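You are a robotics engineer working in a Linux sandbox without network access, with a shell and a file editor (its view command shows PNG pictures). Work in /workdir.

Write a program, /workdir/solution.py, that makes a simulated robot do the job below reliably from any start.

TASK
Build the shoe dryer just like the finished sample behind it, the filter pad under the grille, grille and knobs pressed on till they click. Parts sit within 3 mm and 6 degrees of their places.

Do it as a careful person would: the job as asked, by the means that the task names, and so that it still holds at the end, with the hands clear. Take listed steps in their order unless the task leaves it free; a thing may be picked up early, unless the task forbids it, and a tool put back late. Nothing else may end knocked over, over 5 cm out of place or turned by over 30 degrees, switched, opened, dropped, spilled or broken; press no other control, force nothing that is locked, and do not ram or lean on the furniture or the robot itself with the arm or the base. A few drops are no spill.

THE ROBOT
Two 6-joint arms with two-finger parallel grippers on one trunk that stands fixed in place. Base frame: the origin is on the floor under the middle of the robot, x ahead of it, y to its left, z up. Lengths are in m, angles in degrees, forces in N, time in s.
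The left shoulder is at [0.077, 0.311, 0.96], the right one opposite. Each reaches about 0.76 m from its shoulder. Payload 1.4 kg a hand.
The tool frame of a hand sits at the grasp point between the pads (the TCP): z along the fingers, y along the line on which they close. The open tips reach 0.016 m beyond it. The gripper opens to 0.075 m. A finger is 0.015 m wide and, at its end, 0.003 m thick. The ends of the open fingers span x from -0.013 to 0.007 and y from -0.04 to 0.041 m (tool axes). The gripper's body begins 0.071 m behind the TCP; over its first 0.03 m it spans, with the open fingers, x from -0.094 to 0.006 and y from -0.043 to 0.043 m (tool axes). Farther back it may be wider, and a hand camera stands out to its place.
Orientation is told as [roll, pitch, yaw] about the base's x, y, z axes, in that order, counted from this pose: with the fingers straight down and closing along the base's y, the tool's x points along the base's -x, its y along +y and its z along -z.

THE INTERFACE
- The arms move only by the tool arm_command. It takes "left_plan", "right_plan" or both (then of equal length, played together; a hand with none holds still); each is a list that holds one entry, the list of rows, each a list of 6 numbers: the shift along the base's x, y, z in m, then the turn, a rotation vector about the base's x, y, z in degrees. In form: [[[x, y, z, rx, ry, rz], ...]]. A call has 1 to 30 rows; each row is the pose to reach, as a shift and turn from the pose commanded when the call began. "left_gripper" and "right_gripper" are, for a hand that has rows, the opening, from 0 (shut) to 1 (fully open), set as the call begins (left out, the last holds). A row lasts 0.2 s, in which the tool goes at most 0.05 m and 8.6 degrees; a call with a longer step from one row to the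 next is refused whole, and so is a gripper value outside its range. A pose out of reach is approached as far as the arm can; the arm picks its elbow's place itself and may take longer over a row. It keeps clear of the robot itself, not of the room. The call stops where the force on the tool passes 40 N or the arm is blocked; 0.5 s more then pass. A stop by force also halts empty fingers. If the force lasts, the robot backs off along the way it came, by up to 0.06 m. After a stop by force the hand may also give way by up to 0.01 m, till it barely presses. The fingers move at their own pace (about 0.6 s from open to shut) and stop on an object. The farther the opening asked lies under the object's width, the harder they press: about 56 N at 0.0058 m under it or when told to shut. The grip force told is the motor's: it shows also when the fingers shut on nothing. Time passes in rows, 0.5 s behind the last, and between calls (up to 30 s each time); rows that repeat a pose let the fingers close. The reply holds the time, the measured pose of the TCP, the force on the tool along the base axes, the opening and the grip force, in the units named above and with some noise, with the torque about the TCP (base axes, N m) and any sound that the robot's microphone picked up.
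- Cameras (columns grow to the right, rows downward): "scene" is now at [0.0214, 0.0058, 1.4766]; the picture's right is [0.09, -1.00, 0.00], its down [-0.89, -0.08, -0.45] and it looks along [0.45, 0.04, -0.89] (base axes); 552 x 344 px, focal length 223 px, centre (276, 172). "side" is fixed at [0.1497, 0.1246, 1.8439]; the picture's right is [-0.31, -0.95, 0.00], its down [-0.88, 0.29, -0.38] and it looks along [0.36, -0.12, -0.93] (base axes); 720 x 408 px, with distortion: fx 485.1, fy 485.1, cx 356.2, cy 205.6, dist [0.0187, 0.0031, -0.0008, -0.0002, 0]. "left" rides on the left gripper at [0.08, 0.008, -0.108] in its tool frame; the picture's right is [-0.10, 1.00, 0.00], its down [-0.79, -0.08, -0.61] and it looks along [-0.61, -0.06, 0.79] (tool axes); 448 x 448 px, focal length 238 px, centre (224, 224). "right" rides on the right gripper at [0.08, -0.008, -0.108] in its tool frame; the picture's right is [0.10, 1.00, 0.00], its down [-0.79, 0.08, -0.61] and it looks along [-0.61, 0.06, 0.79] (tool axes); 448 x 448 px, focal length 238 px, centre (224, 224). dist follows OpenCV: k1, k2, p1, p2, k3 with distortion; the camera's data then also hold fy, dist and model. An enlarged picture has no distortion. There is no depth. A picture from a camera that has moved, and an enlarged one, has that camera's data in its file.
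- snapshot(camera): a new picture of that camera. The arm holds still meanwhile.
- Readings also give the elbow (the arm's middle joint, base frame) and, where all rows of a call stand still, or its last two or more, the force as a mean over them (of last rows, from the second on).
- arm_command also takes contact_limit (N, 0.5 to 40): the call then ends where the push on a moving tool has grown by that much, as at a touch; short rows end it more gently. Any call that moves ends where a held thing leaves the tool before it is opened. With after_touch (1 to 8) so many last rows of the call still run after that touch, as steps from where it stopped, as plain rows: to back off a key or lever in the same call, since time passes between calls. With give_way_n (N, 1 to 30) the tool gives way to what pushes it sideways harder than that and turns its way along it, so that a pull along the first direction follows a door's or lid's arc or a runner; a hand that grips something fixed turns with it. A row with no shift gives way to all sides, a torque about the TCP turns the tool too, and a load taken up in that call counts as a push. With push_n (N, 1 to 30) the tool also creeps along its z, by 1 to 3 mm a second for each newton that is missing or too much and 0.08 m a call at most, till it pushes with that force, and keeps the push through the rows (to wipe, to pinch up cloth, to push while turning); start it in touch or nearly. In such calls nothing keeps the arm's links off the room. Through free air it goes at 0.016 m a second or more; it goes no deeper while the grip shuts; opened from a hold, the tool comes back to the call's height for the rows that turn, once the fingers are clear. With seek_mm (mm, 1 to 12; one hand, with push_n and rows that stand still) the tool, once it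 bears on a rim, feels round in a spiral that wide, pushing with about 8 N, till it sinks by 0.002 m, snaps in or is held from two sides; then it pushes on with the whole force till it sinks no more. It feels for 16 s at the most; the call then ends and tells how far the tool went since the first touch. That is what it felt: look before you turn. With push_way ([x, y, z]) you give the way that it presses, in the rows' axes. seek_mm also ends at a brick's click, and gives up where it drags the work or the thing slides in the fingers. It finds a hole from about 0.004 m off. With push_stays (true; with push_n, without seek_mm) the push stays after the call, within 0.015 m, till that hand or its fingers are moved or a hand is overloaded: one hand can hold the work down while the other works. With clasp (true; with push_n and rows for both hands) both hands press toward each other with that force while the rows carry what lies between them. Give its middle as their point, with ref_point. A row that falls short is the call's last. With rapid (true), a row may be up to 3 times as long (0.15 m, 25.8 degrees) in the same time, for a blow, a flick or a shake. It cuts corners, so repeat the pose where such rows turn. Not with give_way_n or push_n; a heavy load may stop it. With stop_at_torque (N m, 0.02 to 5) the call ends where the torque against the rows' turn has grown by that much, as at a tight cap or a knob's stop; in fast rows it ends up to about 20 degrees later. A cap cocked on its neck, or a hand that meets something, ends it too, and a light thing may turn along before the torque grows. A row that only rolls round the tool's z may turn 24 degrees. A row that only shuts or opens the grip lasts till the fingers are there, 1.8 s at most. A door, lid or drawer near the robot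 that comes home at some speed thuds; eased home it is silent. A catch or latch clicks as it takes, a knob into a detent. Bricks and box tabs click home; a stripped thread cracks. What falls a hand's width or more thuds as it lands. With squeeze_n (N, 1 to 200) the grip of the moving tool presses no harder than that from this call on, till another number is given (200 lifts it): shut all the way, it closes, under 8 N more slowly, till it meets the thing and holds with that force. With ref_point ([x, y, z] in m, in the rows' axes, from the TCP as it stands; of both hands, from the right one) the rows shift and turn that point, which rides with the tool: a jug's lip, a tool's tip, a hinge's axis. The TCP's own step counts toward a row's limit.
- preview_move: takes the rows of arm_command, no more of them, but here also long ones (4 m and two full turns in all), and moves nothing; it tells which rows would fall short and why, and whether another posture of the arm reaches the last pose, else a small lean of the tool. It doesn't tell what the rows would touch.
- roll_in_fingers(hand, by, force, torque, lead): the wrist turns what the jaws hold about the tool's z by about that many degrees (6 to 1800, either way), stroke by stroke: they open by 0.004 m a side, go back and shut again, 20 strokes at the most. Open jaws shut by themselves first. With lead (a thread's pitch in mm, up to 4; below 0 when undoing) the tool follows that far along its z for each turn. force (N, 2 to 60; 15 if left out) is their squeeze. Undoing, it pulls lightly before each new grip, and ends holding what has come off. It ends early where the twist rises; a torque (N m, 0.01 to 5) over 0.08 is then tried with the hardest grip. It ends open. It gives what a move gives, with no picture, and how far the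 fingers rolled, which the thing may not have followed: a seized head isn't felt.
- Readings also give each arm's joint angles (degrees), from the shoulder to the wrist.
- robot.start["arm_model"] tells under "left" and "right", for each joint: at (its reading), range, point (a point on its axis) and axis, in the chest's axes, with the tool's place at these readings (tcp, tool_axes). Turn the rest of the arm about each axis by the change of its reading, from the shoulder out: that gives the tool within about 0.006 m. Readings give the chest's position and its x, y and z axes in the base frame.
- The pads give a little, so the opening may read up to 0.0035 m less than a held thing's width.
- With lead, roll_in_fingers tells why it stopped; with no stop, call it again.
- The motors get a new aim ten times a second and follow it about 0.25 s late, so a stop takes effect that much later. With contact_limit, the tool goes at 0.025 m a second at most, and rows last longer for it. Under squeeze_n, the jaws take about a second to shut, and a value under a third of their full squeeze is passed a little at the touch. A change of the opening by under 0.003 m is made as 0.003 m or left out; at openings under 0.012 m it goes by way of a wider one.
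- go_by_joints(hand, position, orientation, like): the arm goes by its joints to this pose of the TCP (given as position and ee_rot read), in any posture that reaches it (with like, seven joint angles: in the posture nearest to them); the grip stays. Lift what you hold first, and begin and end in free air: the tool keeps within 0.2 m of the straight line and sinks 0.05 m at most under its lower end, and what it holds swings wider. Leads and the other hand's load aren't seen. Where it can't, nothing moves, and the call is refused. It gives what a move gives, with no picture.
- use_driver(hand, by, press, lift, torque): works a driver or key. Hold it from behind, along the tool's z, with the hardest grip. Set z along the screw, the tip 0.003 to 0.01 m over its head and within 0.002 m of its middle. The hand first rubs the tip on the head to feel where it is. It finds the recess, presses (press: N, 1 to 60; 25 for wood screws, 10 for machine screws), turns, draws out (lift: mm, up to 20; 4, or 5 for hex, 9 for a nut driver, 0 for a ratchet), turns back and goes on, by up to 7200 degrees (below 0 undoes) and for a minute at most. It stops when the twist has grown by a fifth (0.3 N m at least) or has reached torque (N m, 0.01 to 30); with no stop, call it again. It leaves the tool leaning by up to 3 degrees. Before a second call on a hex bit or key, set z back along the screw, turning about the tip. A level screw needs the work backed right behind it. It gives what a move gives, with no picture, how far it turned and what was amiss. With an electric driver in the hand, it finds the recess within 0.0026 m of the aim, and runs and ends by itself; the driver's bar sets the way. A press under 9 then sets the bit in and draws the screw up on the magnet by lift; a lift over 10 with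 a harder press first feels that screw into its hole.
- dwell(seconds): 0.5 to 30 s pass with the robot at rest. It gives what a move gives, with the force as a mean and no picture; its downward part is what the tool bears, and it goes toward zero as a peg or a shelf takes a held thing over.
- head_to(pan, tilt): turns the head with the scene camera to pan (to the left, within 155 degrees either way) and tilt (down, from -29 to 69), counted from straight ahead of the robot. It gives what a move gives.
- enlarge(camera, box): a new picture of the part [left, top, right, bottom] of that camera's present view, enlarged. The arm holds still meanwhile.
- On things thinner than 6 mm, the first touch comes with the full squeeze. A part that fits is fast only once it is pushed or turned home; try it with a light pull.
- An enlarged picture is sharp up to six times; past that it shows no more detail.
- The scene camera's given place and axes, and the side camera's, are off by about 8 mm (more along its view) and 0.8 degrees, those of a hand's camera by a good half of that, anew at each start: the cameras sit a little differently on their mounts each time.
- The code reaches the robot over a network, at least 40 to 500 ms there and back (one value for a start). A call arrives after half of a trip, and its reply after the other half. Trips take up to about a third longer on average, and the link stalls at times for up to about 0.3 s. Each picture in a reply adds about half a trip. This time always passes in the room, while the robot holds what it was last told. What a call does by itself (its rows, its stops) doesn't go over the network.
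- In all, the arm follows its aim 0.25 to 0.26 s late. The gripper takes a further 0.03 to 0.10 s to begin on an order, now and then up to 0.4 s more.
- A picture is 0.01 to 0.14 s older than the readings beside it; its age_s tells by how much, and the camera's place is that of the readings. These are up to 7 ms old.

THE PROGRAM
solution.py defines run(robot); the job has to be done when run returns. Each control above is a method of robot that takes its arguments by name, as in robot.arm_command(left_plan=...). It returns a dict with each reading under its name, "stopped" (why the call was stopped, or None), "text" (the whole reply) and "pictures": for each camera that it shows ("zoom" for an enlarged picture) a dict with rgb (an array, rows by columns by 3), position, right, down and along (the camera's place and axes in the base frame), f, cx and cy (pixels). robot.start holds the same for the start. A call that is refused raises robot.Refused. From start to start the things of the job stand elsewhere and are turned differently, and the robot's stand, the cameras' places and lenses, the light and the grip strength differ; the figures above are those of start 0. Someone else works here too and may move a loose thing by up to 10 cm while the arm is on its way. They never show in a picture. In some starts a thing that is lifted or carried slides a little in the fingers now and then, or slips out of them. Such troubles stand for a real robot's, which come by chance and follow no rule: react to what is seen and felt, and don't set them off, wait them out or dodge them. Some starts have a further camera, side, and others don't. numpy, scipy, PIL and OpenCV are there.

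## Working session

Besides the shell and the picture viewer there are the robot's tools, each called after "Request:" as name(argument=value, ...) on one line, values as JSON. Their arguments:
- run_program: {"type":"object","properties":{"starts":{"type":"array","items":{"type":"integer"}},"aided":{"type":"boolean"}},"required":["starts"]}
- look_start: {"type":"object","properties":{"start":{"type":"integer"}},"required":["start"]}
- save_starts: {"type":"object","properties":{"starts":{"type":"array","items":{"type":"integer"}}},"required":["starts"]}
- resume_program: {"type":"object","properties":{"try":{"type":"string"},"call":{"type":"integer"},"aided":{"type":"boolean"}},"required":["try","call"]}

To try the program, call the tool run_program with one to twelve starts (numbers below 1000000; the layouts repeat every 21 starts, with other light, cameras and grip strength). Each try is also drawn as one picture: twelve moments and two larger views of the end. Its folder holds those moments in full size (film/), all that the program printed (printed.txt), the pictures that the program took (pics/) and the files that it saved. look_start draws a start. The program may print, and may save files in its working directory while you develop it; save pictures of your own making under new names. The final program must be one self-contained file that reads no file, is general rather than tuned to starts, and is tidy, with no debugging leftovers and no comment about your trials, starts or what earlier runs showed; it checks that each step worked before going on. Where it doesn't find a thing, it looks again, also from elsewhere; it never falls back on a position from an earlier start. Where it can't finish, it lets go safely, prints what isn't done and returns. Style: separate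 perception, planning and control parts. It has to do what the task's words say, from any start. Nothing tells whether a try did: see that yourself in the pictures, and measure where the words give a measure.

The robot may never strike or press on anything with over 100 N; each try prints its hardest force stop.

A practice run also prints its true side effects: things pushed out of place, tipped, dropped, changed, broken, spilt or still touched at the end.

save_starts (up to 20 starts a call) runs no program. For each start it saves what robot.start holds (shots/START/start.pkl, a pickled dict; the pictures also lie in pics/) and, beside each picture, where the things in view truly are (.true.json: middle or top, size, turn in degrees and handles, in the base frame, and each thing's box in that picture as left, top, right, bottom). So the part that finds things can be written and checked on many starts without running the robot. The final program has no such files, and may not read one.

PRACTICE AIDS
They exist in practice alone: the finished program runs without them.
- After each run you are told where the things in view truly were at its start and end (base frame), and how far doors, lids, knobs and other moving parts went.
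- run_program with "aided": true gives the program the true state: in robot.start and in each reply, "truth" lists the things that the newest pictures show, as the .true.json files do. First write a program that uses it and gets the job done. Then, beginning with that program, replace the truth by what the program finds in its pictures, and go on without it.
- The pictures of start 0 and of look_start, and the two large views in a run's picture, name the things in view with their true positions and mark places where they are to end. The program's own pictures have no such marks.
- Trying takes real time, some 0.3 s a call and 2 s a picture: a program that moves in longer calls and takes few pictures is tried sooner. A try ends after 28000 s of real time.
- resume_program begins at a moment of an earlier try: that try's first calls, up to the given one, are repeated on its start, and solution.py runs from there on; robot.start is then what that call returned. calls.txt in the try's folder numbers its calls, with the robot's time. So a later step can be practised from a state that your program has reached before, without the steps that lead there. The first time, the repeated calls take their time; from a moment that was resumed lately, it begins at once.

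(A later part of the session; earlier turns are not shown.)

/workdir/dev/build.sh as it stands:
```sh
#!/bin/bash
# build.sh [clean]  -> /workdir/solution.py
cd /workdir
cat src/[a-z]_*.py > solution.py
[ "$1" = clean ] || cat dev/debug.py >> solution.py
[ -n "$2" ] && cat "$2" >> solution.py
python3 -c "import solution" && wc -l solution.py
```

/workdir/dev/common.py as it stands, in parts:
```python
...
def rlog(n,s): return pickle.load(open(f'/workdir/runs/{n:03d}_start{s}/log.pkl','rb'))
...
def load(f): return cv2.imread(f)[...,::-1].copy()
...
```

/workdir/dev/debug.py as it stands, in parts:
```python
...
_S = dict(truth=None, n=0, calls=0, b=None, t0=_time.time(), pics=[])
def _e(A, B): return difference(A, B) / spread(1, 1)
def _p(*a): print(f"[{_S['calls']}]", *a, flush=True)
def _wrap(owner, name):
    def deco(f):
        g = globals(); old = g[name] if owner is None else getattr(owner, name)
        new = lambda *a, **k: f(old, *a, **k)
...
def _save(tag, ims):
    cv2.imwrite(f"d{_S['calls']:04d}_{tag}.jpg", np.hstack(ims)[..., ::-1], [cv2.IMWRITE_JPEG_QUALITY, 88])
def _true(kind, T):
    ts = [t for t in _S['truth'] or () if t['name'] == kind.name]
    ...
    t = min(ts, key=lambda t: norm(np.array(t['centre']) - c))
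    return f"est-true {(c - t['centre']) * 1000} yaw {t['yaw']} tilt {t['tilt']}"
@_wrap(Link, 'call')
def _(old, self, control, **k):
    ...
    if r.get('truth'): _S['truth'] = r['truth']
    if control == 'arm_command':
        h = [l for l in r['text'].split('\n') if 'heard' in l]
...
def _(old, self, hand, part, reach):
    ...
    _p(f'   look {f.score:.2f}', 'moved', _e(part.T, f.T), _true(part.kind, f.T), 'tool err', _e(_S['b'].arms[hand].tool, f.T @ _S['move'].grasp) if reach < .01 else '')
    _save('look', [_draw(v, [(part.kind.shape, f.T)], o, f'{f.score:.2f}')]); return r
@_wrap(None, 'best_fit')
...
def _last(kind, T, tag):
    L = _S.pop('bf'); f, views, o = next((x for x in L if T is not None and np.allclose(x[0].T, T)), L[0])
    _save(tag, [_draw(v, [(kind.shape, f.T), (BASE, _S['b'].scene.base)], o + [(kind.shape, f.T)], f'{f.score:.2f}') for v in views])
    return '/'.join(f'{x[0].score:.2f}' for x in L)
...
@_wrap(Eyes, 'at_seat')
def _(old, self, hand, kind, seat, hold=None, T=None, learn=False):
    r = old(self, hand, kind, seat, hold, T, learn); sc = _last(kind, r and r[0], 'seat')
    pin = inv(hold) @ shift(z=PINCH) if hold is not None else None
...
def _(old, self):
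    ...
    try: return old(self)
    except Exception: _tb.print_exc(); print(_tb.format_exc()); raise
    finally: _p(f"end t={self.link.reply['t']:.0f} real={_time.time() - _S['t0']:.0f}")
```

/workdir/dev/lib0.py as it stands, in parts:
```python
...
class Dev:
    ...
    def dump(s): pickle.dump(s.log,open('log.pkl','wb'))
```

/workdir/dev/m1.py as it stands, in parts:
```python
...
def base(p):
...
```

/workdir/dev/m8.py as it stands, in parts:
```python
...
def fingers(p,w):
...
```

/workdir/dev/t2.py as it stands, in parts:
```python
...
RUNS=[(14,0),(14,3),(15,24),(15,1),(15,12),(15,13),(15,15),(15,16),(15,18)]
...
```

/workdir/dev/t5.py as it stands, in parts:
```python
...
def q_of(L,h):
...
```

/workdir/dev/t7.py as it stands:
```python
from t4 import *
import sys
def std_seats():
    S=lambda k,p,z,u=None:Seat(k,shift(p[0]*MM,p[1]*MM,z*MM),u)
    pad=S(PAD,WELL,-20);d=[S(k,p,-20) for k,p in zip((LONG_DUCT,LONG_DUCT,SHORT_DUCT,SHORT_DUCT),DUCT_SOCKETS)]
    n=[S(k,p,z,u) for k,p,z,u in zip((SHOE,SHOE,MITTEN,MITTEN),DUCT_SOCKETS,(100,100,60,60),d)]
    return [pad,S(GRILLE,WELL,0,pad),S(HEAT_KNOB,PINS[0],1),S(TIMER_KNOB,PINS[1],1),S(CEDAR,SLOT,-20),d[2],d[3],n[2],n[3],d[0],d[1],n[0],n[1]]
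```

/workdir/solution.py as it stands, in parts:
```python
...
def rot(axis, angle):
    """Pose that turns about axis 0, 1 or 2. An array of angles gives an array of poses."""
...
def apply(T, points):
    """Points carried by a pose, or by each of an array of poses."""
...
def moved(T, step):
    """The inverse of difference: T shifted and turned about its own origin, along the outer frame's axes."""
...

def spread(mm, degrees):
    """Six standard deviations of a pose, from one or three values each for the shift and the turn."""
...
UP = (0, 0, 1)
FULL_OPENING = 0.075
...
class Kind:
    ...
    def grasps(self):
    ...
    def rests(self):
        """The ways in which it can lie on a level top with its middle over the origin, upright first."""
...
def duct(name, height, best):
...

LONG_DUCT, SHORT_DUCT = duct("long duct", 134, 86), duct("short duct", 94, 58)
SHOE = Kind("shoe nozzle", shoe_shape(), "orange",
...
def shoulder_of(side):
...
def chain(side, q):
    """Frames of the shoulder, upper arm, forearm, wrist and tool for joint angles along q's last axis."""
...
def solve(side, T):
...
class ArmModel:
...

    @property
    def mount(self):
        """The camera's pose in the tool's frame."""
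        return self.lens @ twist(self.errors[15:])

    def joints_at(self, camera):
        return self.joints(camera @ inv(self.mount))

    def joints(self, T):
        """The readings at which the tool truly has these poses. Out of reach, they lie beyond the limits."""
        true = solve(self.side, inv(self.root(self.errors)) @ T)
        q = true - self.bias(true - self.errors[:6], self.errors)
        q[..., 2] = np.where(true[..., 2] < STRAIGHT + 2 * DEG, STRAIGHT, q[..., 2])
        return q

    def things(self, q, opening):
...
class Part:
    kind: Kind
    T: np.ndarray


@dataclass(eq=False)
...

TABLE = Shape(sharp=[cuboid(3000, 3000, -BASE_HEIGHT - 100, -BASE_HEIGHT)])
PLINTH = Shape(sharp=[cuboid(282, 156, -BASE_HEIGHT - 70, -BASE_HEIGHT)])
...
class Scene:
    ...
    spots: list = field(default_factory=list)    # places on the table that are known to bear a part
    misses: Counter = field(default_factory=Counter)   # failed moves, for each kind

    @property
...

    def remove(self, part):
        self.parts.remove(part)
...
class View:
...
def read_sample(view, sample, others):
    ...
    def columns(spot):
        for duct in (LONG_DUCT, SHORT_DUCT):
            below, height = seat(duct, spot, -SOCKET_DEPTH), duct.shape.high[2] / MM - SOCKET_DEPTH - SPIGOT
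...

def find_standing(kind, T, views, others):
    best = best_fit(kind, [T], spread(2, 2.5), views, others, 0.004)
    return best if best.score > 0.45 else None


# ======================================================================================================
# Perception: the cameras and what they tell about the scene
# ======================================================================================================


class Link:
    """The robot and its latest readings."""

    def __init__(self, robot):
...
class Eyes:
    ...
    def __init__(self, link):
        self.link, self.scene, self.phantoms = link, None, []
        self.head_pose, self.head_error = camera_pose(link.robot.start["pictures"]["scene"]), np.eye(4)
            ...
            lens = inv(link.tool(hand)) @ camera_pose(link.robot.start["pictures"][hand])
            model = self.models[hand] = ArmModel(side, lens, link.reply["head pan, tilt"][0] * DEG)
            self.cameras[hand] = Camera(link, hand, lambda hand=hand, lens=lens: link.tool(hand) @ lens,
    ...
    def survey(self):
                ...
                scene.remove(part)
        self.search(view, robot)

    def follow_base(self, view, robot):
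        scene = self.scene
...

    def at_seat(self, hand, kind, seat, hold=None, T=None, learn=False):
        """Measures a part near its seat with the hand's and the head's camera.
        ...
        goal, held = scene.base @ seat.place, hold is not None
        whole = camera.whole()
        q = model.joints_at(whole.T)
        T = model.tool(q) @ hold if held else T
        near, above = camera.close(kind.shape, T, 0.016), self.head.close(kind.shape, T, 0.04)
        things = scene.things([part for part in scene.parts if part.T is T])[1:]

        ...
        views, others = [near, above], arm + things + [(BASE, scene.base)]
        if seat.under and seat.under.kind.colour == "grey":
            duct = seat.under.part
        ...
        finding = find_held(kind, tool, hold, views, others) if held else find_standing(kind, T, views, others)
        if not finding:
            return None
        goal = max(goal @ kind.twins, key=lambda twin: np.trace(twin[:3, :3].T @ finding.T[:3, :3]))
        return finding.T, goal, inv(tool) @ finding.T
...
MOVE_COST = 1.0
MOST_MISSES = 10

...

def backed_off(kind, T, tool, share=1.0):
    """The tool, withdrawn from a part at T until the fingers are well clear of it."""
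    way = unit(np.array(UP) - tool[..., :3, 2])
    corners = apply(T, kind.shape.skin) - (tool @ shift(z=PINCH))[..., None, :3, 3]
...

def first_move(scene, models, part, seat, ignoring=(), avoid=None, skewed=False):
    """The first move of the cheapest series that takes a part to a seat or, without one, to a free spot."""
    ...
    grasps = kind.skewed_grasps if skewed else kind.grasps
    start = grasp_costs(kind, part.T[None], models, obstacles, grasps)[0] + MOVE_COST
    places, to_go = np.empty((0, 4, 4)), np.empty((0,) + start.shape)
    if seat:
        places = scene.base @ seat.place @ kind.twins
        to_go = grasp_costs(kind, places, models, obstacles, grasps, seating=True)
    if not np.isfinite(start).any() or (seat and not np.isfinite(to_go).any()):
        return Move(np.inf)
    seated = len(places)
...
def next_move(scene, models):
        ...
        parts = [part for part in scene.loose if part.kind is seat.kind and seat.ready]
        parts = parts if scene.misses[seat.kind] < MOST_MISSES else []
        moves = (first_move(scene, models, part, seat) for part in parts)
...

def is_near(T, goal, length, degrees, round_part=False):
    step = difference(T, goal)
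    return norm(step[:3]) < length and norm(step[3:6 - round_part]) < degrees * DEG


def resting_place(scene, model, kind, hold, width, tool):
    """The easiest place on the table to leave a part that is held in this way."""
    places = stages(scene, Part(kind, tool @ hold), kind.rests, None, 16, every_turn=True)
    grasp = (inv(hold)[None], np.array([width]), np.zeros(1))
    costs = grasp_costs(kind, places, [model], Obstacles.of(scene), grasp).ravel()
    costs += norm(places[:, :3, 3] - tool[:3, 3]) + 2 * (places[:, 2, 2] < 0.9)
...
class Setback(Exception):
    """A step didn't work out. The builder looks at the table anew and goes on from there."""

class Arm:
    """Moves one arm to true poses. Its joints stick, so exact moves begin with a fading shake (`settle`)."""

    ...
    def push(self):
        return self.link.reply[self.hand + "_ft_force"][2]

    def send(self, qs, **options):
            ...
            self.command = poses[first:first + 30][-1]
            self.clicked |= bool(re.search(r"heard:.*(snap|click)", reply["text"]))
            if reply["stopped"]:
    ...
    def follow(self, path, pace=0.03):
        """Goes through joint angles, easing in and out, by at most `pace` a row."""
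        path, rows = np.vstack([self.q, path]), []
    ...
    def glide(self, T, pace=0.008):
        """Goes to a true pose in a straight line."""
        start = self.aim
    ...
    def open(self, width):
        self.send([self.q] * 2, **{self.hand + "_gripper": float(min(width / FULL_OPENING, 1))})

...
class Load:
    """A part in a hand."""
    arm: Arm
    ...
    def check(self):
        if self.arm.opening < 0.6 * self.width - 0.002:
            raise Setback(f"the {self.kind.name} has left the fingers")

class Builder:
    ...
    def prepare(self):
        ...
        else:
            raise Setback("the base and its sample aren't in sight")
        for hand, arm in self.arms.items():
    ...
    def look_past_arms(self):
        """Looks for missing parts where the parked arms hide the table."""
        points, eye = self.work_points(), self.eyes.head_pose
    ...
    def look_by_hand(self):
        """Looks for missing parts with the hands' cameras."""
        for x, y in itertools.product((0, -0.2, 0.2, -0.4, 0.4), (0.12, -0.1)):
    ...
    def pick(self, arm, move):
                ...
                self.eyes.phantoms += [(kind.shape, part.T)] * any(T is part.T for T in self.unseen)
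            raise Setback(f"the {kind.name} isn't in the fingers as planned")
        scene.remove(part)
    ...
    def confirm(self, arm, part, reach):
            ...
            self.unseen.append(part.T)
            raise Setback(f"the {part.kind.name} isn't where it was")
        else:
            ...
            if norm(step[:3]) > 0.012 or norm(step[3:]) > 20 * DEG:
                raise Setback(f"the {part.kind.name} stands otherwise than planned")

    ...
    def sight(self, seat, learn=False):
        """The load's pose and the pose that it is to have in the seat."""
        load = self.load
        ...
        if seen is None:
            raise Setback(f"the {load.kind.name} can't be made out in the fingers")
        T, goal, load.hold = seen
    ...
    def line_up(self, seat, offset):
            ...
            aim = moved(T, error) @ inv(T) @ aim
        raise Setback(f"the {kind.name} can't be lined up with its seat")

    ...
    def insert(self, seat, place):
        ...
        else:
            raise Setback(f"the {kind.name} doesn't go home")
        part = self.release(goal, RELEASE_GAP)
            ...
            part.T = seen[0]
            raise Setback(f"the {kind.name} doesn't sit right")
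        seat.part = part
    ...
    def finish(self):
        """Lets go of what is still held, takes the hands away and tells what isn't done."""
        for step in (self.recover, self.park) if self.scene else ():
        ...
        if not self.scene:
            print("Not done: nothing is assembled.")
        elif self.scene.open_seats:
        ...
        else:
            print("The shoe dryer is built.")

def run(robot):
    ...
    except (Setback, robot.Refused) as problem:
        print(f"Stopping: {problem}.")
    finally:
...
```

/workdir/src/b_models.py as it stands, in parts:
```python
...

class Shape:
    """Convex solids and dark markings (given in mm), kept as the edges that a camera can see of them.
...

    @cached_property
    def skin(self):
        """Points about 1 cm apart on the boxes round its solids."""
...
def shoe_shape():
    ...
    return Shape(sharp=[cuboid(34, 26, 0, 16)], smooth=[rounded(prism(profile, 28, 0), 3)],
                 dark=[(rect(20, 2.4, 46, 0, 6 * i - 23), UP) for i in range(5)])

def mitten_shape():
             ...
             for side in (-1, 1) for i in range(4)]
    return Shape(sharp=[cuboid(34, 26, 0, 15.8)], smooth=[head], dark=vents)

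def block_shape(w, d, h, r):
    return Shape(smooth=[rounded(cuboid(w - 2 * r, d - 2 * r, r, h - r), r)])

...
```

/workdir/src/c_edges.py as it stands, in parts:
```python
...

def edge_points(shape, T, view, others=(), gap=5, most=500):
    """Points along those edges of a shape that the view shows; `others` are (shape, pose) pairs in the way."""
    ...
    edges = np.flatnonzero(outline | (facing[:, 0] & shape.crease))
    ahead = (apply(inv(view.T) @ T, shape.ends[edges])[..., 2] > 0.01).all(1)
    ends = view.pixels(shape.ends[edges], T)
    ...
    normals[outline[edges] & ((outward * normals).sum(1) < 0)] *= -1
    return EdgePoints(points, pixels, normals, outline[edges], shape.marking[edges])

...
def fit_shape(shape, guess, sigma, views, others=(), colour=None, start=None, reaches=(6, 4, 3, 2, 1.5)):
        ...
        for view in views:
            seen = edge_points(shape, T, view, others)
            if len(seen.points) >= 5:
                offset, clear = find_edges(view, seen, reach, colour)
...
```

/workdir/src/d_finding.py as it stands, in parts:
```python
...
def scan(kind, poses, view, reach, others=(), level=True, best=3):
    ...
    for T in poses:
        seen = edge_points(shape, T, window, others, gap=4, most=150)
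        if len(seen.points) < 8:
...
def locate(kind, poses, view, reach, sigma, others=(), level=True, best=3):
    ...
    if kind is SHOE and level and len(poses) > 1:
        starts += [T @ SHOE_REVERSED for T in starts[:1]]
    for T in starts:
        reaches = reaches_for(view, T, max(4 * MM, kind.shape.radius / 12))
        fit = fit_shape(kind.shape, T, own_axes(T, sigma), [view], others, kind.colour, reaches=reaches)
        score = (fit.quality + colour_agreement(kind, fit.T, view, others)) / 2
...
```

```bash
cd /workdir && python3 - <<'E'
import re
def sub(f,a,b,n=1):
    s=open(f).read(); assert s.count(a)>=1,(f,a); open(f,'w').write(s.replace(a,b) if n==0 else s.replace(a,b,n))
def between(f,a,b,new):
    s=open(f).read(); i=s.index(a); j=s.index(b,i) if b else len(s); open(f,'w').write(s[:i]+new+s[j:])
M='src/b_models.py'
between(M,'class Shape:','    @cached_property\n    def skin','''SHARP, SMOOTH, RIDGE, LINE, DARK, VENT = range(6)


def hull_edges(hull):
    """The ends of a convex hull's edges, each with the normals of its two faces."""
    normals = hull.equations[:, :3]
    for a, (corners, neighbours) in enumerate(zip(hull.simplices, hull.neighbors)):
        for k, b in enumerate(neighbours):
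            if b > a and normals[a] @ normals[b] < 0.99999:
                yield hull.points[np.delete(corners, k)], normals[[a, b]]


class Shape:
    """Convex solids and markings (given in mm), kept as the edges that a camera can see of them.

    The edges of `sharp` solids show as outlines and as creases, those of `smooth` solids only as outlines, and those
    of `ridges` only as creases. `lines`, `dark` patches and rows of `vents` are (polygon, face normal) pairs.
    `pits` holds the (width, depth, x, y) of holes in the plane z = 0.
    """

    def __init__(self, sharp=(), smooth=(), ridges=(), lines=(), dark=(), vents=(), pits=()):
        edges, self.solids, self.planes, self.pits = [], [], [], np.reshape(pits, (-1, 4)) * MM
        for role, bodies in ((SHARP, sharp), (SMOOTH, smooth), (RIDGE, ridges)):
            for hull in (ConvexHull(points * MM) for points in bodies):
                edges += [(ends, pair, role if pair[0] @ pair[1] < 0.8 else SMOOTH) for ends, pair in hull_edges(hull)]
                if role != RIDGE:
                    self.solids.append(hull.points[hull.vertices])
                    self.planes.append(hull.equations[np.unique(hull.equations.round(4), axis=0, return_index=True)[1]])
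        for role, markings in ((LINE, lines), (DARK, dark), (VENT, vents)):
            for polygon, normal in markings:
                sense = 1 if np.cross(polygon[1] - polygon[0], polygon[2] - polygon[1]) @ normal > 0 else -1
                corners = polygon[::sense] * MM
                edges += [(ends, [normal, normal], role) for ends in zip(corners, np.roll(corners, -1, axis=0))]
        self.ends, self.normals, self.roles = map(np.array, zip(*edges))
        self.points = np.vstack(self.solids)
        self.low, self.high = self.points.min(0), self.points.max(0)
        self.middle = (self.low + self.high) / 2
        self.radius = norm(self.points - self.middle).max()

''')
sub(M,'dark=[(rect(20, 2.4','vents=[(rect(20, 2.4')
sub(M,'dark=vents','vents=vents')
sub(M,'''    return Shape(smooth=[rounded(cuboid(w - 2 * r, d - 2 * r, r, h - r), r)])''','''    inset = r * (1 - np.sqrt(0.5))
    return Shape(smooth=[rounded(cuboid(w - 2 * r, d - 2 * r, r, h - r), r)],
                 ridges=[cuboid(w - 2 * inset, d - 2 * inset, inset, h - inset)])''')
C='src/c_edges.py'
between(C,'def edge_points(','    ahead = (apply','''def edge_points(shape, T, view, others=(), gap=5, most=500, vents=True):
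    """Points along those edges of a shape that the view shows; `others` are (shape, pose) pairs in the way."""
    eye, roles = (inv(T) @ view.T)[:3, 3], shape.roles
    facing = np.einsum("ekj,ej->ek", shape.normals, unit(eye - shape.ends[:, 0]))
    outline = (facing.prod(1) < 0) & (roles != RIDGE)
    crease = (facing.min(1) > 0.25 * (roles == RIDGE)) & (roles != SMOOTH) & (vents | (roles != VENT))
    edges = np.flatnonzero(outline | crease)
''')
sub(C,'shape.marking[edges]','roles[edges] >= DARK')
sub(C,'''            seen = edge_points(shape, T, view, others)
''','''            # Each vent looks like the next, so they only count once the rest has come close.
            close = reach <= max(2, 1.2 * MM * view.f / norm(T[:3, 3] - view.T[:3, 3]))
            seen = edge_points(shape, T, view, others, vents=close)
''')
D='src/d_finding.py'
sub(D,'gap=4, most=150)','gap=4, most=150, vents=False)')
sub(D,'''        starts += [T @ SHOE_REVERSED for T in starts[:1]]
''','''        starts += [T @ SHOE_REVERSED for T in starts[:1]]
    if len(poses) == 1:
        starts.append(poses[0])
''')
E
cat > dev/t8.py <<'E'
from t7 import *
from t5 import q_of
def robot_things(read):
    th=[(TRUNK,np.eye(4))]
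    for h in SIDES:
        m=ArmModel(SIDES[h],np.eye(4),0);q=q_of({'read':read},h);th+=m.things(q,.075)+[(CAMERA_ARM,m.tool(q))]
    return th
if __name__=='__main__':
  for (n,s),S in list(zip(RUNS,pickle.load(open('survey.pkl','rb'))))[int(sys.argv[1])::2]:
    L=rlog(n,s);v=mosaic(L);t1=time.time();R=robot_things(L[3]['read']);B=S[5];v=View(v.rgb,v.f,v.centre,S[4])
    top=v.image[level_mask(v,B,240,110,0)>0];w=np.median(top,0);v=View(np.clip(v.rgb*(w.mean()/w),0,255).astype(np.uint8),v.f,v.centre,S[4])
    P=B@shift(0,.29,.068);seats=read_sample(v,P,R);sample=[(PLINTH,P),(BASE,P)]+[(x.kind.shape,P@x.place) for x in seats];t2=time.time()
    known=R+sample+[(BASE,B)]
    X=find_parts(v,[x.kind for x in seats],level_mask(v,B,1200,500,-50,0,0)&~grown(silhouette(v,known),2),B,known);o=[]
    for x in X:
        e=min((norm(middle_of(x.kind.shape,x.T)-middle_of(x.kind.shape,P))*1000,min(norm(difference(x.T@t,P)[3:]) for t in x.kind.twins)/DEG) for n,P,q in S[6] if n==x.kind.name)
        if x.score<.72 or e[0]>3 or (e[1]>4 and x.kind.turns<3): o.append(f'{x.kind.name} {x.score:.2f} {x.fit.quality:.2f} {np.round(e,1)}')
    print(s,all(a.kind is b.kind and np.allclose(a.place,b.place) for a,b in zip(seats,std_seats())),len(X),round(time.time()-t2,1),o)
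E
cd dev; export OMP_NUM_THREADS=1; (python3 t8.py 0 & python3 t8.py 1; wait)
```

```text
0 True 13 3.1 ['cedar block 0.99 1.00 [0.4 4.6]', 'shoe nozzle 0.92 0.95 [0.3 4.1]']
24 True 12 3.2 ['mitten nozzle 0.58 0.36 [ 6.6 84.3]']
12 True 13 2.9 []
15 True 13 3.7 ['mitten nozzle 0.70 0.49 [0.1 1.4]']
18 True 13 2.9 []
3 True 10 5.7 ['mitten nozzle 0.63 0.46 [ 6.5 87.3]']
1 True 13 7.7 ['shoe nozzle 0.79 0.84 [  1. 177.]', 'filter pad 0.70 0.66 [0.5 0. ]', 'mitten nozzle 0.60 0.49 [0.6 4.2]']
13 True 13 3.8 ['mitten nozzle 0.71 0.56 [0.4 0.5]']
16 True 13 3.5 ['cedar block 0.97 0.97 [0.  4.5]']
```

```bash
cd /workdir && sed -i 's/gap=4, most=150, vents=False)/gap=4, most=150)/' src/d_finding.py && cd dev && export OMP_NUM_THREADS=1; (python3 t8.py 0 & python3 t8.py 1; wait)
```

```text
0 True 13 3.0 ['cedar block 0.99 1.00 [0.4 4.6]', 'shoe nozzle 0.92 0.95 [0.3 4.1]']
24 True 12 3.4 []
12 True 13 3.2 []
15 True 13 4.1 ['mitten nozzle 0.70 0.49 [0.1 1.4]']
18 True 13 2.9 []
3 True 10 5.9 []
1 True 13 8.6 ['shoe nozzle 0.79 0.84 [  1. 177.]', 'filter pad 0.70 0.66 [0.5 0. ]', 'mitten nozzle 0.60 0.49 [0.6 4.2]']
13 True 13 4.0 ['mitten nozzle 0.71 0.56 [0.4 0.5]']
16 True 13 3.7 ['cedar block 0.97 0.97 [0.  4.5]', 'mitten nozzle 0.71 0.58 [0.3 0.6]']
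```

```bash
cd /workdir && cat > dev/ed.py <<'E'
def sub(f,a,b,n=1):
    f='/workdir/'+f; s=open(f).read(); assert s.count(a)>=1,(f,a); open(f,'w').write(s.replace(a,b) if n==0 else s.replace(a,b,n))
def between(f,a,b,new):
    f='/workdir/'+f; s=open(f).read(); i=s.index(a); j=s.index(b,i) if b else len(s); open(f,'w').write(s[:i]+new+s[j:])
G,M,R,S,C,D,E,P,H=('src/'+n+'.py' for n in 'a_geometry b_models b_robot b_scene c_edges d_finding e_eyes g_planning h_control'.split())
DBG='dev/debug.py'
E
cat > src/h_control.py <<'E'
# ======================================================================================================
# Control
# ======================================================================================================


class Setback(Exception):
    """A step didn't work out. The builder looks at the table anew and goes on from there."""


class Arm:
    """Moves one arm to true poses."""

    LIMITS = np.array([[-147, -87, -72, -88, -88, -118], [147, 117, 84, 88, 88, 118]]) * DEG

    def __init__(self, link, hand, model):
        self.link, self.hand, self.model = link, hand, model
        self.command = link.tool(hand)   # as it would be read
        self.lags, self.clicked = [], False

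    @property
    def q(self):
        return solve(self.model.side, self.command)

    @property
    def aim(self):
        return self.model.tool(self.q)

    @property
    def tool(self):
        return self.model.tool(self.link.joints(self.hand))

    @property
    def opening(self):
        return self.link.opening(self.hand)

    @property
    def push(self):
        return self.link.reply[self.hand + "_ft_force"][2]

    def efforts(self, qs, pace, degrees):
        """How many rows each step between joint angles takes, at a pace and a turn per row."""
        tools = chain(self.model.side, qs)[-1]
        turns = Rotation.from_matrix(tools[1:, :3, :3] @ tools[:-1, :3, :3].swapaxes(1, 2)).magnitude()
        return np.maximum(norm(np.diff(tools[:, :3, 3], axis=0)) / pace, turns / (degrees * DEG)) + 1e-9

    def send(self, qs, **options):
        qs = np.vstack([self.q, np.clip(qs, *self.LIMITS)])
        counts = np.ceil(self.efforts(qs, 0.042, 7.5)).astype(int)
        qs = np.vstack([np.linspace(a, b, count + 1)[1:] for a, b, count in zip(qs, qs[1:], counts)])
        for poses in np.split(chain(self.model.side, qs)[-1], range(30, len(qs), 30)):
            rows = [(difference(self.command, T) / spread(1000, 1)).tolist() for T in poses]
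            try:
                reply = self.link.call("arm_command", **{self.hand + "_plan": [rows]}, **options)
            except self.link.robot.Refused as refusal:
                raise Setback(f"a move was refused ({refusal})") from refusal
            self.command = poses[-1]
            self.clicked |= bool(re.search(r"heard:.*(snap|click)", reply["text"]))
            if reply["stopped"]:
                self.command = self.link.tool(self.hand)
                raise Setback(f"the {self.hand} arm was stopped ({reply['stopped']})")

    def follow(self, path, pace):
        """Goes through joint angles, easing in and out, by at most `pace` a row."""
        path, rows, self.lags = np.vstack([self.q, path]), [], []
        for start, end in zip(path, path[1:]):
            effort = np.r_[0, np.cumsum(self.efforts(np.linspace(start, end, 40), pace, 6.5))]
            steps = np.r_[0.5, np.ones(int(effort[-1])), 0.5, 0.2]
            marks = np.cumsum(steps) / steps.sum() * effort[-1]
            rows.append(start + np.interp(marks, effort, np.linspace(0, 1, 40))[:, None] * (end - start))
        self.send(np.vstack(rows + [path[-1]] * 2))

    def line(self, start, end, pace):
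        step = difference(start, end)
        count = int(max(norm(step[:3]) / pace, norm(step[3:]) / (3 * DEG))) + 1
        return self.model.joints(np.array([moved(start, step * min(k / count, 1)) for k in range(1, count + 2)]))

    def glide(self, T, pace=0.008):
        """Goes to a true pose in a straight line."""
        self.send(self.line(self.aim, T, pace))

    def come_to(self, T, way, tolerance):
        """Comes to a true pose along the direction `way`, till the readings are within a tolerance in x, y and z.

        Sticking joints don't follow small corrections, so each attempt makes the same run-up, and allows for the mean
        lag of the earlier ones. The very first stops short, as the lag isn't known yet.
        """
        for attempt in range(6):
            aim = moved(T, np.mean(self.lags[-4:], axis=0)) if self.lags else shift(*-0.006 * way) @ T
            start = shift(*-0.018 * way) @ aim
            self.send(np.vstack([self.line(self.aim, start, 0.01), self.line(start, aim, 0.005)]))
            self.lags.append(difference(self.tool, aim))
            if (abs(difference(self.tool, T)[:3]) < np.multiply(tolerance, 1 + max(attempt - 2, 0) / 3)).all():
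                return

    def open(self, width):
        self.send([self.q] * 2, **{self.hand + "_gripper": float(min(width / FULL_OPENING, 1))})

    def shut(self, squeeze):
        self.send([self.q] * 6, squeeze_n=squeeze, **{self.hand + "_gripper": 0.0})


@dataclass
class Load:
    """A part in a hand."""
    arm: Arm
    kind: Kind
    hold: np.ndarray     # its pose in the tool's frame
    width: float
    origin: np.ndarray   # where it was taken from

    @property
    def held(self):
        return self.arm.opening > 0.6 * self.width - 0.002

    def check(self):
        if not self.held:
            raise Setback(f"the {self.kind.name} has left the fingers")


def attempt(step, *arguments):
    """Tells whether a step went through."""
    try:
        step(*arguments)
    except Setback as setback:
        print(f"Setback: {setback}.")
        return False
    return True


class Builder:
    def __init__(self, robot):
        self.link = Link(robot)
        self.eyes = Eyes(self.link)
        self.arms = {hand: Arm(self.link, hand, model) for hand, model in self.eyes.models.items()}
        self.rests = {hand: parked(model) for hand, model in self.eyes.models.items()}
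        self.working, self.load = [], None

    @property
    def scene(self):
        return self.eyes.scene

    # ---- getting about

    def obstacles(self, arm):
        other = [thing for hand in SIDES if hand != arm.hand for thing in self.eyes.arm_things(hand)]
        return Obstacles.of(self.scene, more=other)

    def travel(self, arm, q):
        if abs(q - arm.q).max() < 1.5 * DEG:
            return
        load = self.load if self.load and self.load.arm is arm else None
        body = laden(load.kind, load.hold, arm.opening) if load else hand_spheres(arm.opening)
        path = route(arm.model, arm.q, q, body, self.obstacles(arm)) if self.scene else [arm.q, q]
        if path is None:
            raise Setback("there is no clear way for the arm")
        arm.follow(path[1:], 0.028 if load else 0.038)
        if load:
            load.check()

    def back_off(self, arm):
        if self.load and self.load.arm is arm and self.load.held:
            arm.glide(shift(z=LIFT) @ arm.aim)
        elif abs(self.rests[arm.hand] - arm.q).max() > 1.5 * DEG:
            arm.open(arm.opening + 0.008)
            arm.glide(shift(*-0.045 * approach_of(arm.aim)) @ arm.aim)

    def put_away(self):
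        load = self.load
        if load and load.held:
            place = resting_place(self.scene, load.arm.model, load.kind, load.hold, load.width, load.arm.tool)
            self.put_down(load.origin if place is None else place)
        self.load = None
        for hand, arm in self.arms.items():
            self.travel(arm, self.rests[hand])

    def park(self, troubled=False):
        """Gets both hands empty and out of the way, from whatever state they are in."""
        for _ in range(4):
            for arm in self.arms.values() if troubled else ():
                attempt(self.back_off, arm)
            troubled = not attempt(self.put_away)
            if not troubled:
                return
        raise Setback("the arms can't get clear")

    # ---- getting to know the table

    def prepare(self):
        self.park()
        pan, tilt = self.link.reply["head pan, tilt"]
        for turn in (0, 10, -10, 35, -35, 70, -70):
            if turn:
                self.eyes.aim_head(pan + turn, tilt)
            if self.eyes.discover():
                break
        else:
            raise Setback("the base and its sample aren't in sight")
        for hand, arm in self.arms.items():
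            self.rests[hand] = out_of_sight(arm.model, self.scene.work_points, self.eyes.head_pose)
        self.park()
        self.eyes.survey()
        self.park(not attempt(self.look_past_arms))
        for arm in self.arms.values():
            self.park(not attempt(self.calibrate, arm))
            if len(arm.model.sightings) >= 3:
                self.working.append(arm)
        self.park(not attempt(self.look_by_hand))
        self.scene.spots = table_spots(self.scene)

    def calibrate(self, arm):
        for q in viewpoints(arm.model, self.scene.base[:3, 3], self.obstacles(arm), 11):
            if len(arm.model.sightings) < 7:
                self.travel(arm, q)
                self.eyes.calibrate(arm.hand)

    def look_past_arms(self):
        """Looks for missing parts where the parked arms hide the table."""
        points, eye = self.scene.work_points, self.eyes.head_pose
        for hand, arm in self.arms.items():
            behind = points[hidden_by_arm(arm.model, arm.q, points, eye)]
            if self.scene.missing() and len(behind):
                self.travel(arm, out_of_sight(arm.model, behind, eye, swings=(95, 40, 0, -30)))
                self.eyes.survey()
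                self.travel(arm, self.rests[hand])

    def look_by_hand(self):
        """Looks for missing parts with the hands' cameras."""
        for x, y in itertools.product((0, -0.2, 0.2, -0.4, 0.4), (0.12, -0.1)):
            target = apply(self.scene.base, np.array([[x, y, -0.04]]))[0]
            for arm in sorted(self.working, key=lambda arm: norm(shoulder_of(arm.model.side)[:3, 3] - target))[:1]:
                for q in viewpoints(arm.model, target, self.obstacles(arm), 2):
                    if self.scene.missing():
                        self.travel(arm, q)
                        self.eyes.search_by_hand(arm.hand)
                self.travel(arm, self.rests[arm.hand])

    # ---- handling one part

    def confirm(self, arm, part, reach):
        """Updates a part's pose from the hand's camera. Tells whether it was seen."""
        T = self.eyes.part_on_table(arm.hand, part, reach)
        if T is not None:
            before, part.T = part.T, T
            if not is_near(T, before, 0.012, 20):
                raise Setback(f"the {part.kind.name} stands otherwise than planned")
        return T is not None

    def reach_for(self, arm, move):
        """Brings the open fingers round a part."""
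        part, opening = move.part, opening_for(move.width, PICK_GAP)
        arm.open(opening)
        self.travel(arm, arm.model.joints(backed_off(part.kind, part.T, part.T @ move.grasp)))
        if not self.confirm(arm, part, 0.015):
            part.unseen += 1
            if part.unseen == 1:
                raise Setback(f"the {part.kind.name} isn't where it was")

        # With little room beside the fingers, they are lined up just over the part first.
        gap = (opening - move.width) / 2
        tight = gap < 0.005
        over, way = (shift(z=0.013), -np.array(UP)) if tight else (np.eye(4), approach_of(part.T @ move.grasp))
        for count in range(5):
            arm.come_to(over @ part.T @ move.grasp, way, [min(gap / 4, 0.0015)] * 2 + [0.0018])
            self.confirm(arm, part, 0.004)
            error = difference(arm.tool, over @ part.T @ move.grasp)
            if (abs(error[:3] @ arm.tool[:3, :3]) < np.array([0.003, gap / 2.5, 0.003]) * (1 + count / 5)).all():
                break
        else:
            raise Setback(f"the fingers don't get round the {part.kind.name}")
        if tight:
            arm.glide(inv(over) @ arm.aim, 0.004)

    def pick(self, arm, move):
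        part, kind, scene = move.part, move.part.kind, self.scene
        self.reach_for(arm, move)
        hold = squared(inv(arm.tool) @ part.T, move.grasp, move.skewed)
        arm.shut(kind.squeeze)
        least = 0.4 * move.width if move.skewed else move.width - 0.006
        if not least < arm.opening < move.width + 0.004:
            if arm.opening < 0.005 and part.unseen:
                scene.remove(part)
                scene.phantoms.append((kind.shape, part.T))
            arm.open(opening_for(move.width, PICK_GAP))
            raise Setback(f"the {kind.name} isn't in the fingers as planned")
        scene.remove(part)
        self.load = load = Load(arm, kind, hold, arm.opening, part.T)
        arm.glide(shift(z=LIFT + scene.sunk(part)) @ arm.aim)
        self.check_hold(range(-45, 46, 9) if move.skewed else (0,))

    def check_hold(self, turns=(0,)):
        load = self.load
        load.check()
        hold = self.eyes.hold_of(load.arm.hand, load.kind, load.hold, turns)
        if hold is not None:
            load.hold = hold

    def put_down(self, place):
        """Stands the load about as at `place`."""
        load, arm, kind = self.load, self.load.arm, self.load.kind
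        level = apply(place, kind.shape.points)[:, 2].min()
        self.travel(arm, arm.model.joints(shift(z=LIFT) @ place @ inv(load.hold)))
        self.check_hold()
        T = levelled(kind, arm.tool @ load.hold, level)
        arm.come_to(shift(z=0.003) @ T @ inv(load.hold), -np.array(UP), [0.004, 0.004, 0.009])
        arm.glide(shift(z=T[2, 3] - (arm.tool @ load.hold)[2, 3] - 0.006) @ arm.aim, 0.004)
        self.release(levelled(kind, arm.tool @ load.hold, level), PICK_GAP)

    def release(self, T, gap):
        load, arm = self.load, self.load.arm
        part = Part(load.kind, T)
        self.scene.parts.append(part)
        self.load = None
        arm.open(opening_for(load.width + 0.001, gap))
        arm.glide(backed_off(load.kind, T, arm.aim))
        return part

    def sight(self, seat, learn=False):
        """The load's pose and the pose that it is to have in the seat."""
        load = self.load
        load.check()
        seen = self.eyes.at_seat(load.arm.hand, seat, hold=load.hold, learn=learn)
        if seen is None:
            raise Setback(f"the {load.kind.name} can't be made out in the fingers")
        T, goal, load.hold = seen
        return T, goal

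    def line_up(self, seat, offset, learn):
        """Brings the load just over its seat's rim, till the cameras find it in line. Returns its height."""
        arm, kind = self.load.arm, self.load.kind
        over = shift(*offset, kind.entry + 0.004)
        T, goal = self.sight(seat, learn)
        for count in range(5):
            error = difference(T, over @ goal)
            error[5] *= kind.turns <= 2
            aim = moved(T, error) @ inv(T) @ arm.tool
            if arm.model.slack(arm.model.joints(aim)) < -3 * DEG:
                break
            arm.come_to(aim, -np.array(UP), [0.0005, 0.0005, 0.002])
            T, goal = self.sight(seat)
            off = difference(over @ goal, T)
            in_line = norm(off[:2]) < (0.8 + 0.25 * count) * MM and abs(off[2]) < 0.003
            if in_line and is_near(T, goal, np.inf, 1.5 + 0.5 * count, kind.turns > 2):
                return T[2, 3] - goal[2, 3]
        raise Setback(f"the {kind.name} can't be lined up with its seat")

    def lower(self, height):
        """Lowers the load into its seat and presses as hard as it takes. Tells whether it may have gone home."""
        arm, kind = self.load.arm, self.load.kind
        top, start, way = arm.aim, arm.tool[2, 3], height - kind.drop
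        arm.clicked = False
        if kind.drop:
            arm.glide(shift(z=-way - 0.002) @ top, 0.004)
            return start - arm.tool[2, 3] > way - 0.004
        for beyond in np.arange(0.008, 0.14, 0.012):
            stopped = not attempt(arm.glide, shift(z=-way - beyond) @ top, 0.004)
            left = way - (start - arm.tool[2, 3])
            stuck_on_rim = left > kind.entry - 0.003 > 0 and beyond > 0.015
            done = arm.clicked if kind.clicks else left < 0.0015
            if done or stopped or stuck_on_rim or arm.push > (33 if kind.clicks else 16):
                break
        arm.glide(shift(z=arm.tool[2, 3] - start - 0.005) @ top, 0.015)
        return arm.clicked if kind.clicks else not stuck_on_rim

    def insert(self, seat, place):
        load, arm, kind = self.load, self.load.arm, self.load.kind
        self.travel(arm, arm.model.joints(shift(z=kind.entry + LIFT - kind.drop) @ place @ inv(load.hold)))
        for count, offset in enumerate(np.array([(0, 0), (0, 0), (1, 0), (-1, 0), (0, 1), (0, -1)]) * 1.2 * MM):
            height = self.line_up(seat, offset, learn=count == 0)
            hover = arm.aim
            if self.lower(height):
                seen = None if kind.clicks else self.eyes.at_seat(arm.hand, seat, hold=load.hold)
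                if seen is None or is_near(shift(z=-kind.drop) @ seen[0], seen[1], 0.003 + kind.drop / 3, 6):
                    break
            arm.glide(shift(z=0.015) @ hover)
        else:
            raise Setback(f"the {kind.name} doesn't go home")
        part = self.release(self.scene.home(seat, arm.tool @ load.hold), RELEASE_GAP)
        seen = self.eyes.at_seat(arm.hand, seat, part=part)
        if seen is None and not kind.clicks:
            self.scene.remove(part)
            raise Setback(f"the {kind.name} isn't seen in its seat")
        if not (kind.clicks or is_seated(kind, *seen[:2])):
            part.T = seen[0]
            raise Setback(f"the {kind.name} doesn't sit right")
        seat.part = part

    def carry_out(self, move):
        self.pick(self.working[move.arm], move)
        if move.seat:
            self.insert(move.seat, move.place)
        else:
            self.put_down(levelled(move.part.kind, move.place @ move.grasp @ self.load.hold, self.scene.level))

    # ---- the whole job

    def build(self):
        self.prepare()
        scene, idle = self.scene, 0
        for _ in range(MOST_MOVES):
            if not scene.open_seats or not self.working or idle == 2:
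                return
            move, missing = next_move(scene, [arm.model for arm in self.working]), len(scene.missing())
            idle = 0 if move else idle + 1
            if move and not attempt(self.carry_out, move):
                scene.failures.append((move.part.kind, move.part.T @ move.grasp, move.place @ move.grasp))
                self.park(troubled=True)
            self.park()
            self.eyes.survey()
            if not move or len(scene.missing()) > missing:
                self.park(not (attempt(self.look_past_arms) and attempt(self.look_by_hand)))

    def finish(self, troubled):
        """Lets go of what is still held, takes the hands away and tells what isn't done."""
        if not attempt(self.park, troubled) and self.load:
            attempt(self.load.arm.open, self.load.width + 2 * PICK_GAP)
        if not self.scene:
            print("Not done: nothing is assembled.")
        elif self.scene.open_seats:
            print("Not done: " + ", ".join(seat.kind.name for seat in self.scene.open_seats) + ".")
        else:
            print("The shoe dryer is built.")


def run(robot):
    builder, built = Builder(robot), False
    try:
        built = attempt(builder.build)
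    except (robot.Refused, ValueError) as problem:
        print(f"Stopping: {problem}.")
    finally:
        builder.finish(troubled=not built)
E
cd dev && python3 - <<'E'
from ed import *
sub(S,'''    T: np.ndarray
''','''    T: np.ndarray
    unseen: int = 0   # how often a hand's camera has failed to see it
''')
sub(S,'''    misses: Counter = field(default_factory=Counter)   # failed moves, for each kind
''','''    phantoms: list = field(default_factory=list)   # (shape, pose) of what was taken for a part and wasn't one
    failures: list = field(default_factory=list)   # of each failed move: the kind, and the tool's poses at both ends
''')
sub(S,'''    def remove(self, part):''','''    @property
    def work_points(self):
        x, y = np.mgrid[-0.5:0.51:0.025, -0.2:0.21:0.025].reshape(2, -1)
        return apply(self.base, np.c_[x, y, np.full(len(x), -0.04)])

    def home(self, seat, T):
        """The pose of a part in its seat that is turned most like T."""
        return most_like(T, self.base @ seat.place @ seat.kind.twins)

    def sunk(self, part):
        """How far a part reaches into the base."""
        lowest = min(apply(inv(self.base) @ part.T, part.kind.shape.points), key=lambda point: point[2])
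        return max(-lowest[2], 0) if (abs(lowest[:2]) < BASE.high[:2]).all() else 0

    def remove(self, part):''')
sub(G,'''def spread(''','''def is_near(T, goal, length, degrees, round_part=False):
    step = difference(T, goal)
    return norm(step[:3]) < length and norm(step[3:6 - round_part]) < degrees * DEG


def most_like(T, poses):
    return max(poses, key=lambda other: np.trace(other[:3, :3].T @ T[:3, :3]))


def spread(''')
between(P,'def is_near(','def resting_place','')
sub(S,'''TABLE = Shape(''','''def is_seated(kind, T, goal):
    return is_near(T, goal, 0.004, 6, kind.turns > 2) and T[2, 3] - goal[2, 3] < 0.0027


TABLE = Shape(''')
sub(P,'MOST_MISSES = 10','MOST_MOVES, MOST_FAILURES = 70, 10   # in all, and for each kind of part')
sub(P,'''def backed_off(''','''def approach_of(tool):
    """The direction in which the tool comes to a part: halfway between downward and along the fingers."""
    return unit(tool[..., :3, 2] - UP)


def backed_off(''')
sub(P,"way = unit(np.array(UP) - tool[..., :3, 2])","way = -approach_of(tool)")
sub(P,'''def first_move(''','''def reluctance(scene, kind, tools):
    """Extra cost of tool poses like those of moves that have failed."""
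    cost = np.zeros(tools.shape[:-2])
    for failed in (T for other, *ends in scene.failures if other is kind for T in ends):
        alike = np.einsum("...ij,ij", tools[..., :3, :3], failed[:3, :3]) > 1 + 2 * np.cos(18 * DEG)
        cost += 0.5 * alike * (norm(tools[..., :3, 3] - failed[:3, 3]) < 0.015)
    return cost


def first_move(''')
sub(P,'''grasps)[0] + MOVE_COST
''','''grasps)[0] + MOVE_COST
    start += reluctance(scene, kind, part.T @ grasps[0])
''')
sub(P,'''grasps, seating=True)
''','''grasps, seating=True)
        to_go += reluctance(scene, kind, places[:, None] @ grasps[0])[:, None]
''')
sub(P,"parts if scene.misses[seat.kind] < MOST_MISSES else []","parts if sum(kind is seat.kind for kind, *_ in scene.failures) < MOST_FAILURES else []")
sub(E,"self.link, self.scene, self.phantoms = link, None, []","self.link, self.scene = link, None")
sub(E,"self.phantoms","scene.phantoms")
sub(E,'''        self.search(view, robot)

    def follow_base''','''        self.find_seated(view, robot)
        self.search(view, robot)

    def find_seated(self, view, robot):
        """Takes note of parts that turn out to be in their seats."""
        scene = self.scene
        for seat in scene.seats:
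            kind, goal = seat.kind, scene.base @ seat.place
            near = [part for part in scene.loose if part.kind is kind and norm(part.T[:3, 3] - goal[:3, 3]) < 0.012]
            others = robot + scene.things(near)
            if seat.ready and (near or kind in scene.missing()) and colour_agreement(kind, goal, view, others) > 0.4:
                finding = find_standing(kind, goal, [self.head.close(kind.shape, goal, 0.02)], others)
                if finding and finding.score > 0.65 and is_seated(kind, finding.T, goal) and not kind.clicks:
                    seat.part = Part(kind, goal)
                    scene.parts = [part for part in scene.parts if part not in near] + [seat.part]

    def follow_base''')
between(E,"    def at_seat(","        whole = camera.whole()",'''    def at_seat(self, hand, seat, hold=None, part=None, learn=False):
        """Measures a part near its seat with the hand's and the head's camera.

        It is either held (`hold`) or stands free (`part`). Returns its pose, the pose that it is to have and its
        hold, or None if it isn't seen.
        """
        model, scene, camera = self.models[hand], self.scene, self.cameras[hand]
        kind, goal, held = seat.kind, scene.base @ seat.place, part is None
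''')
sub(E,"T = model.tool(q) @ hold if held else T\n","T = model.tool(q) @ hold if held else part.T\n")
sub(E,"scene.things([part for part in scene.parts if part.T is T])[1:]","scene.things([part])[1:]")
sub(E,'seat.under.kind.colour == "grey"','seat.under.kind in DUCTS')
between(E,"        if not finding:\n            return None\n        goal = max",None,'''        return (finding.T, most_like(finding.T, goal @ kind.twins), inv(tool) @ finding.T) if finding else None


''')
sub(M,'LONG_DUCT, SHORT_DUCT = duct(','DUCTS = LONG_DUCT, SHORT_DUCT = duct(')
sub(D,"for duct in (LONG_DUCT, SHORT_DUCT):","for duct in DUCTS:")
between(D,"def find_standing(",None,'''def find_standing(kind, T, views, others):
    """A part that should be seated at T, but may have stuck on the way or tilted."""
    best = best_fit(kind, [T], spread(1.2, 1.5), views, others, 0.003)
    if best.score < 0.75:
        tilts = [np.eye(4)] + [rot(axis, angle * DEG) for axis in (0, 1) for angle in (-20, -10, 10, 20)]
        guesses = [shift(z=share * kind.entry) @ T @ tilt for share in (0.3, 0.65, 1) for tilt in tilts]
        starts = scan(kind, guesses, views[0], 0.008, others)
        wide = best_fit(kind, starts or [T], spread(3, 5), views, others, 0.004)
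        best = wide if wide.score > best.score + 0.1 else best
    return best if best.score > 0.45 else None


''')
# debug
s=open('/workdir/dev/debug.py').read()
s=s.replace('''def _p(*a): print(f"[{_S['calls']}]", *a, flush=True)''','''def _p(*a):
    with open('log.txt', 'a') as f: print(re.sub(' +', ' ', ' '.join(map(str, (f"[{_S['calls']}]", *a)))).replace('[ ', '[').replace(' ]', ']'), file=f)
_print = print
def print(*a, **k): _print(f"[{_S['calls']}]", *a, **k); _p('>>', *a)''')
s=s.replace('''f"est-true {(c - t['centre']) * 1000} yaw {t['yaw']} tilt {t['tilt']}"''','''f"e{(c - t['centre']) * 1000} t{t['tilt']}"''')
s=s.replace('''def _(old, self, hand, kind, seat, hold=None, T=None, learn=False):
    r = old(self, hand, kind, seat, hold, T, learn);''','''def _(old, self, hand, seat, hold=None, part=None, learn=False):
    kind = seat.kind; r = old(self, hand, seat, hold, part, learn);''')
s=s.replace('''    _save(tag, [_draw''','''    _rec(tag, kind, T if T is not None else f.T, views, o)
    _save(tag, [_draw''')
s=s.replace('''    _save('look',''','''    _rec('look', part.kind, part.T, [v], o); _save('look',''')
s=s.replace('''def _true(''','''def _rec(tag, kind, T, views, others):
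    names = {id(v): k for k, v in globals().items() if isinstance(v, Shape)} | {id(v.shape): k + '.shape' for k, v in globals().items() if isinstance(v, Kind)} | {id(v): f'FINGERS[{k}]' for k, v in FINGERS.items()} | {id(v): f'LINKS[{k}]' for k, v in enumerate(LINKS)}
    _pickle.dump(dict(tag=tag, kind=kind.name, T=T, views=[(cv2.imencode('.jpg', v.rgb, [cv2.IMWRITE_JPEG_QUALITY, 97])[1], v.f, v.centre, v.T) for v in views], others=[(names[id(s)], X) for s, X in others], truth=_S['truth'], W=_S.get('W'), hold=_S['b'].load and _S['b'].load.hold), open(f"r{_S['calls']:04d}.pkl", 'wb'))
def _true(''')
s=s.replace("print(_tb.format_exc())","print(_tb.format_exc()[-900:])").replace('''    finally: _p(f"end''','''    finally: print(f"end''')
s=s.replace("_tb.print_exc(); ","")
open('/workdir/dev/debug.py','w').write(s)
E
cd /workdir && dev/build.sh && python3 -m pyflakes solution.py 2>&1 | head
```

```text
2248 solution.py
python3.13: No module named pyflakes
```

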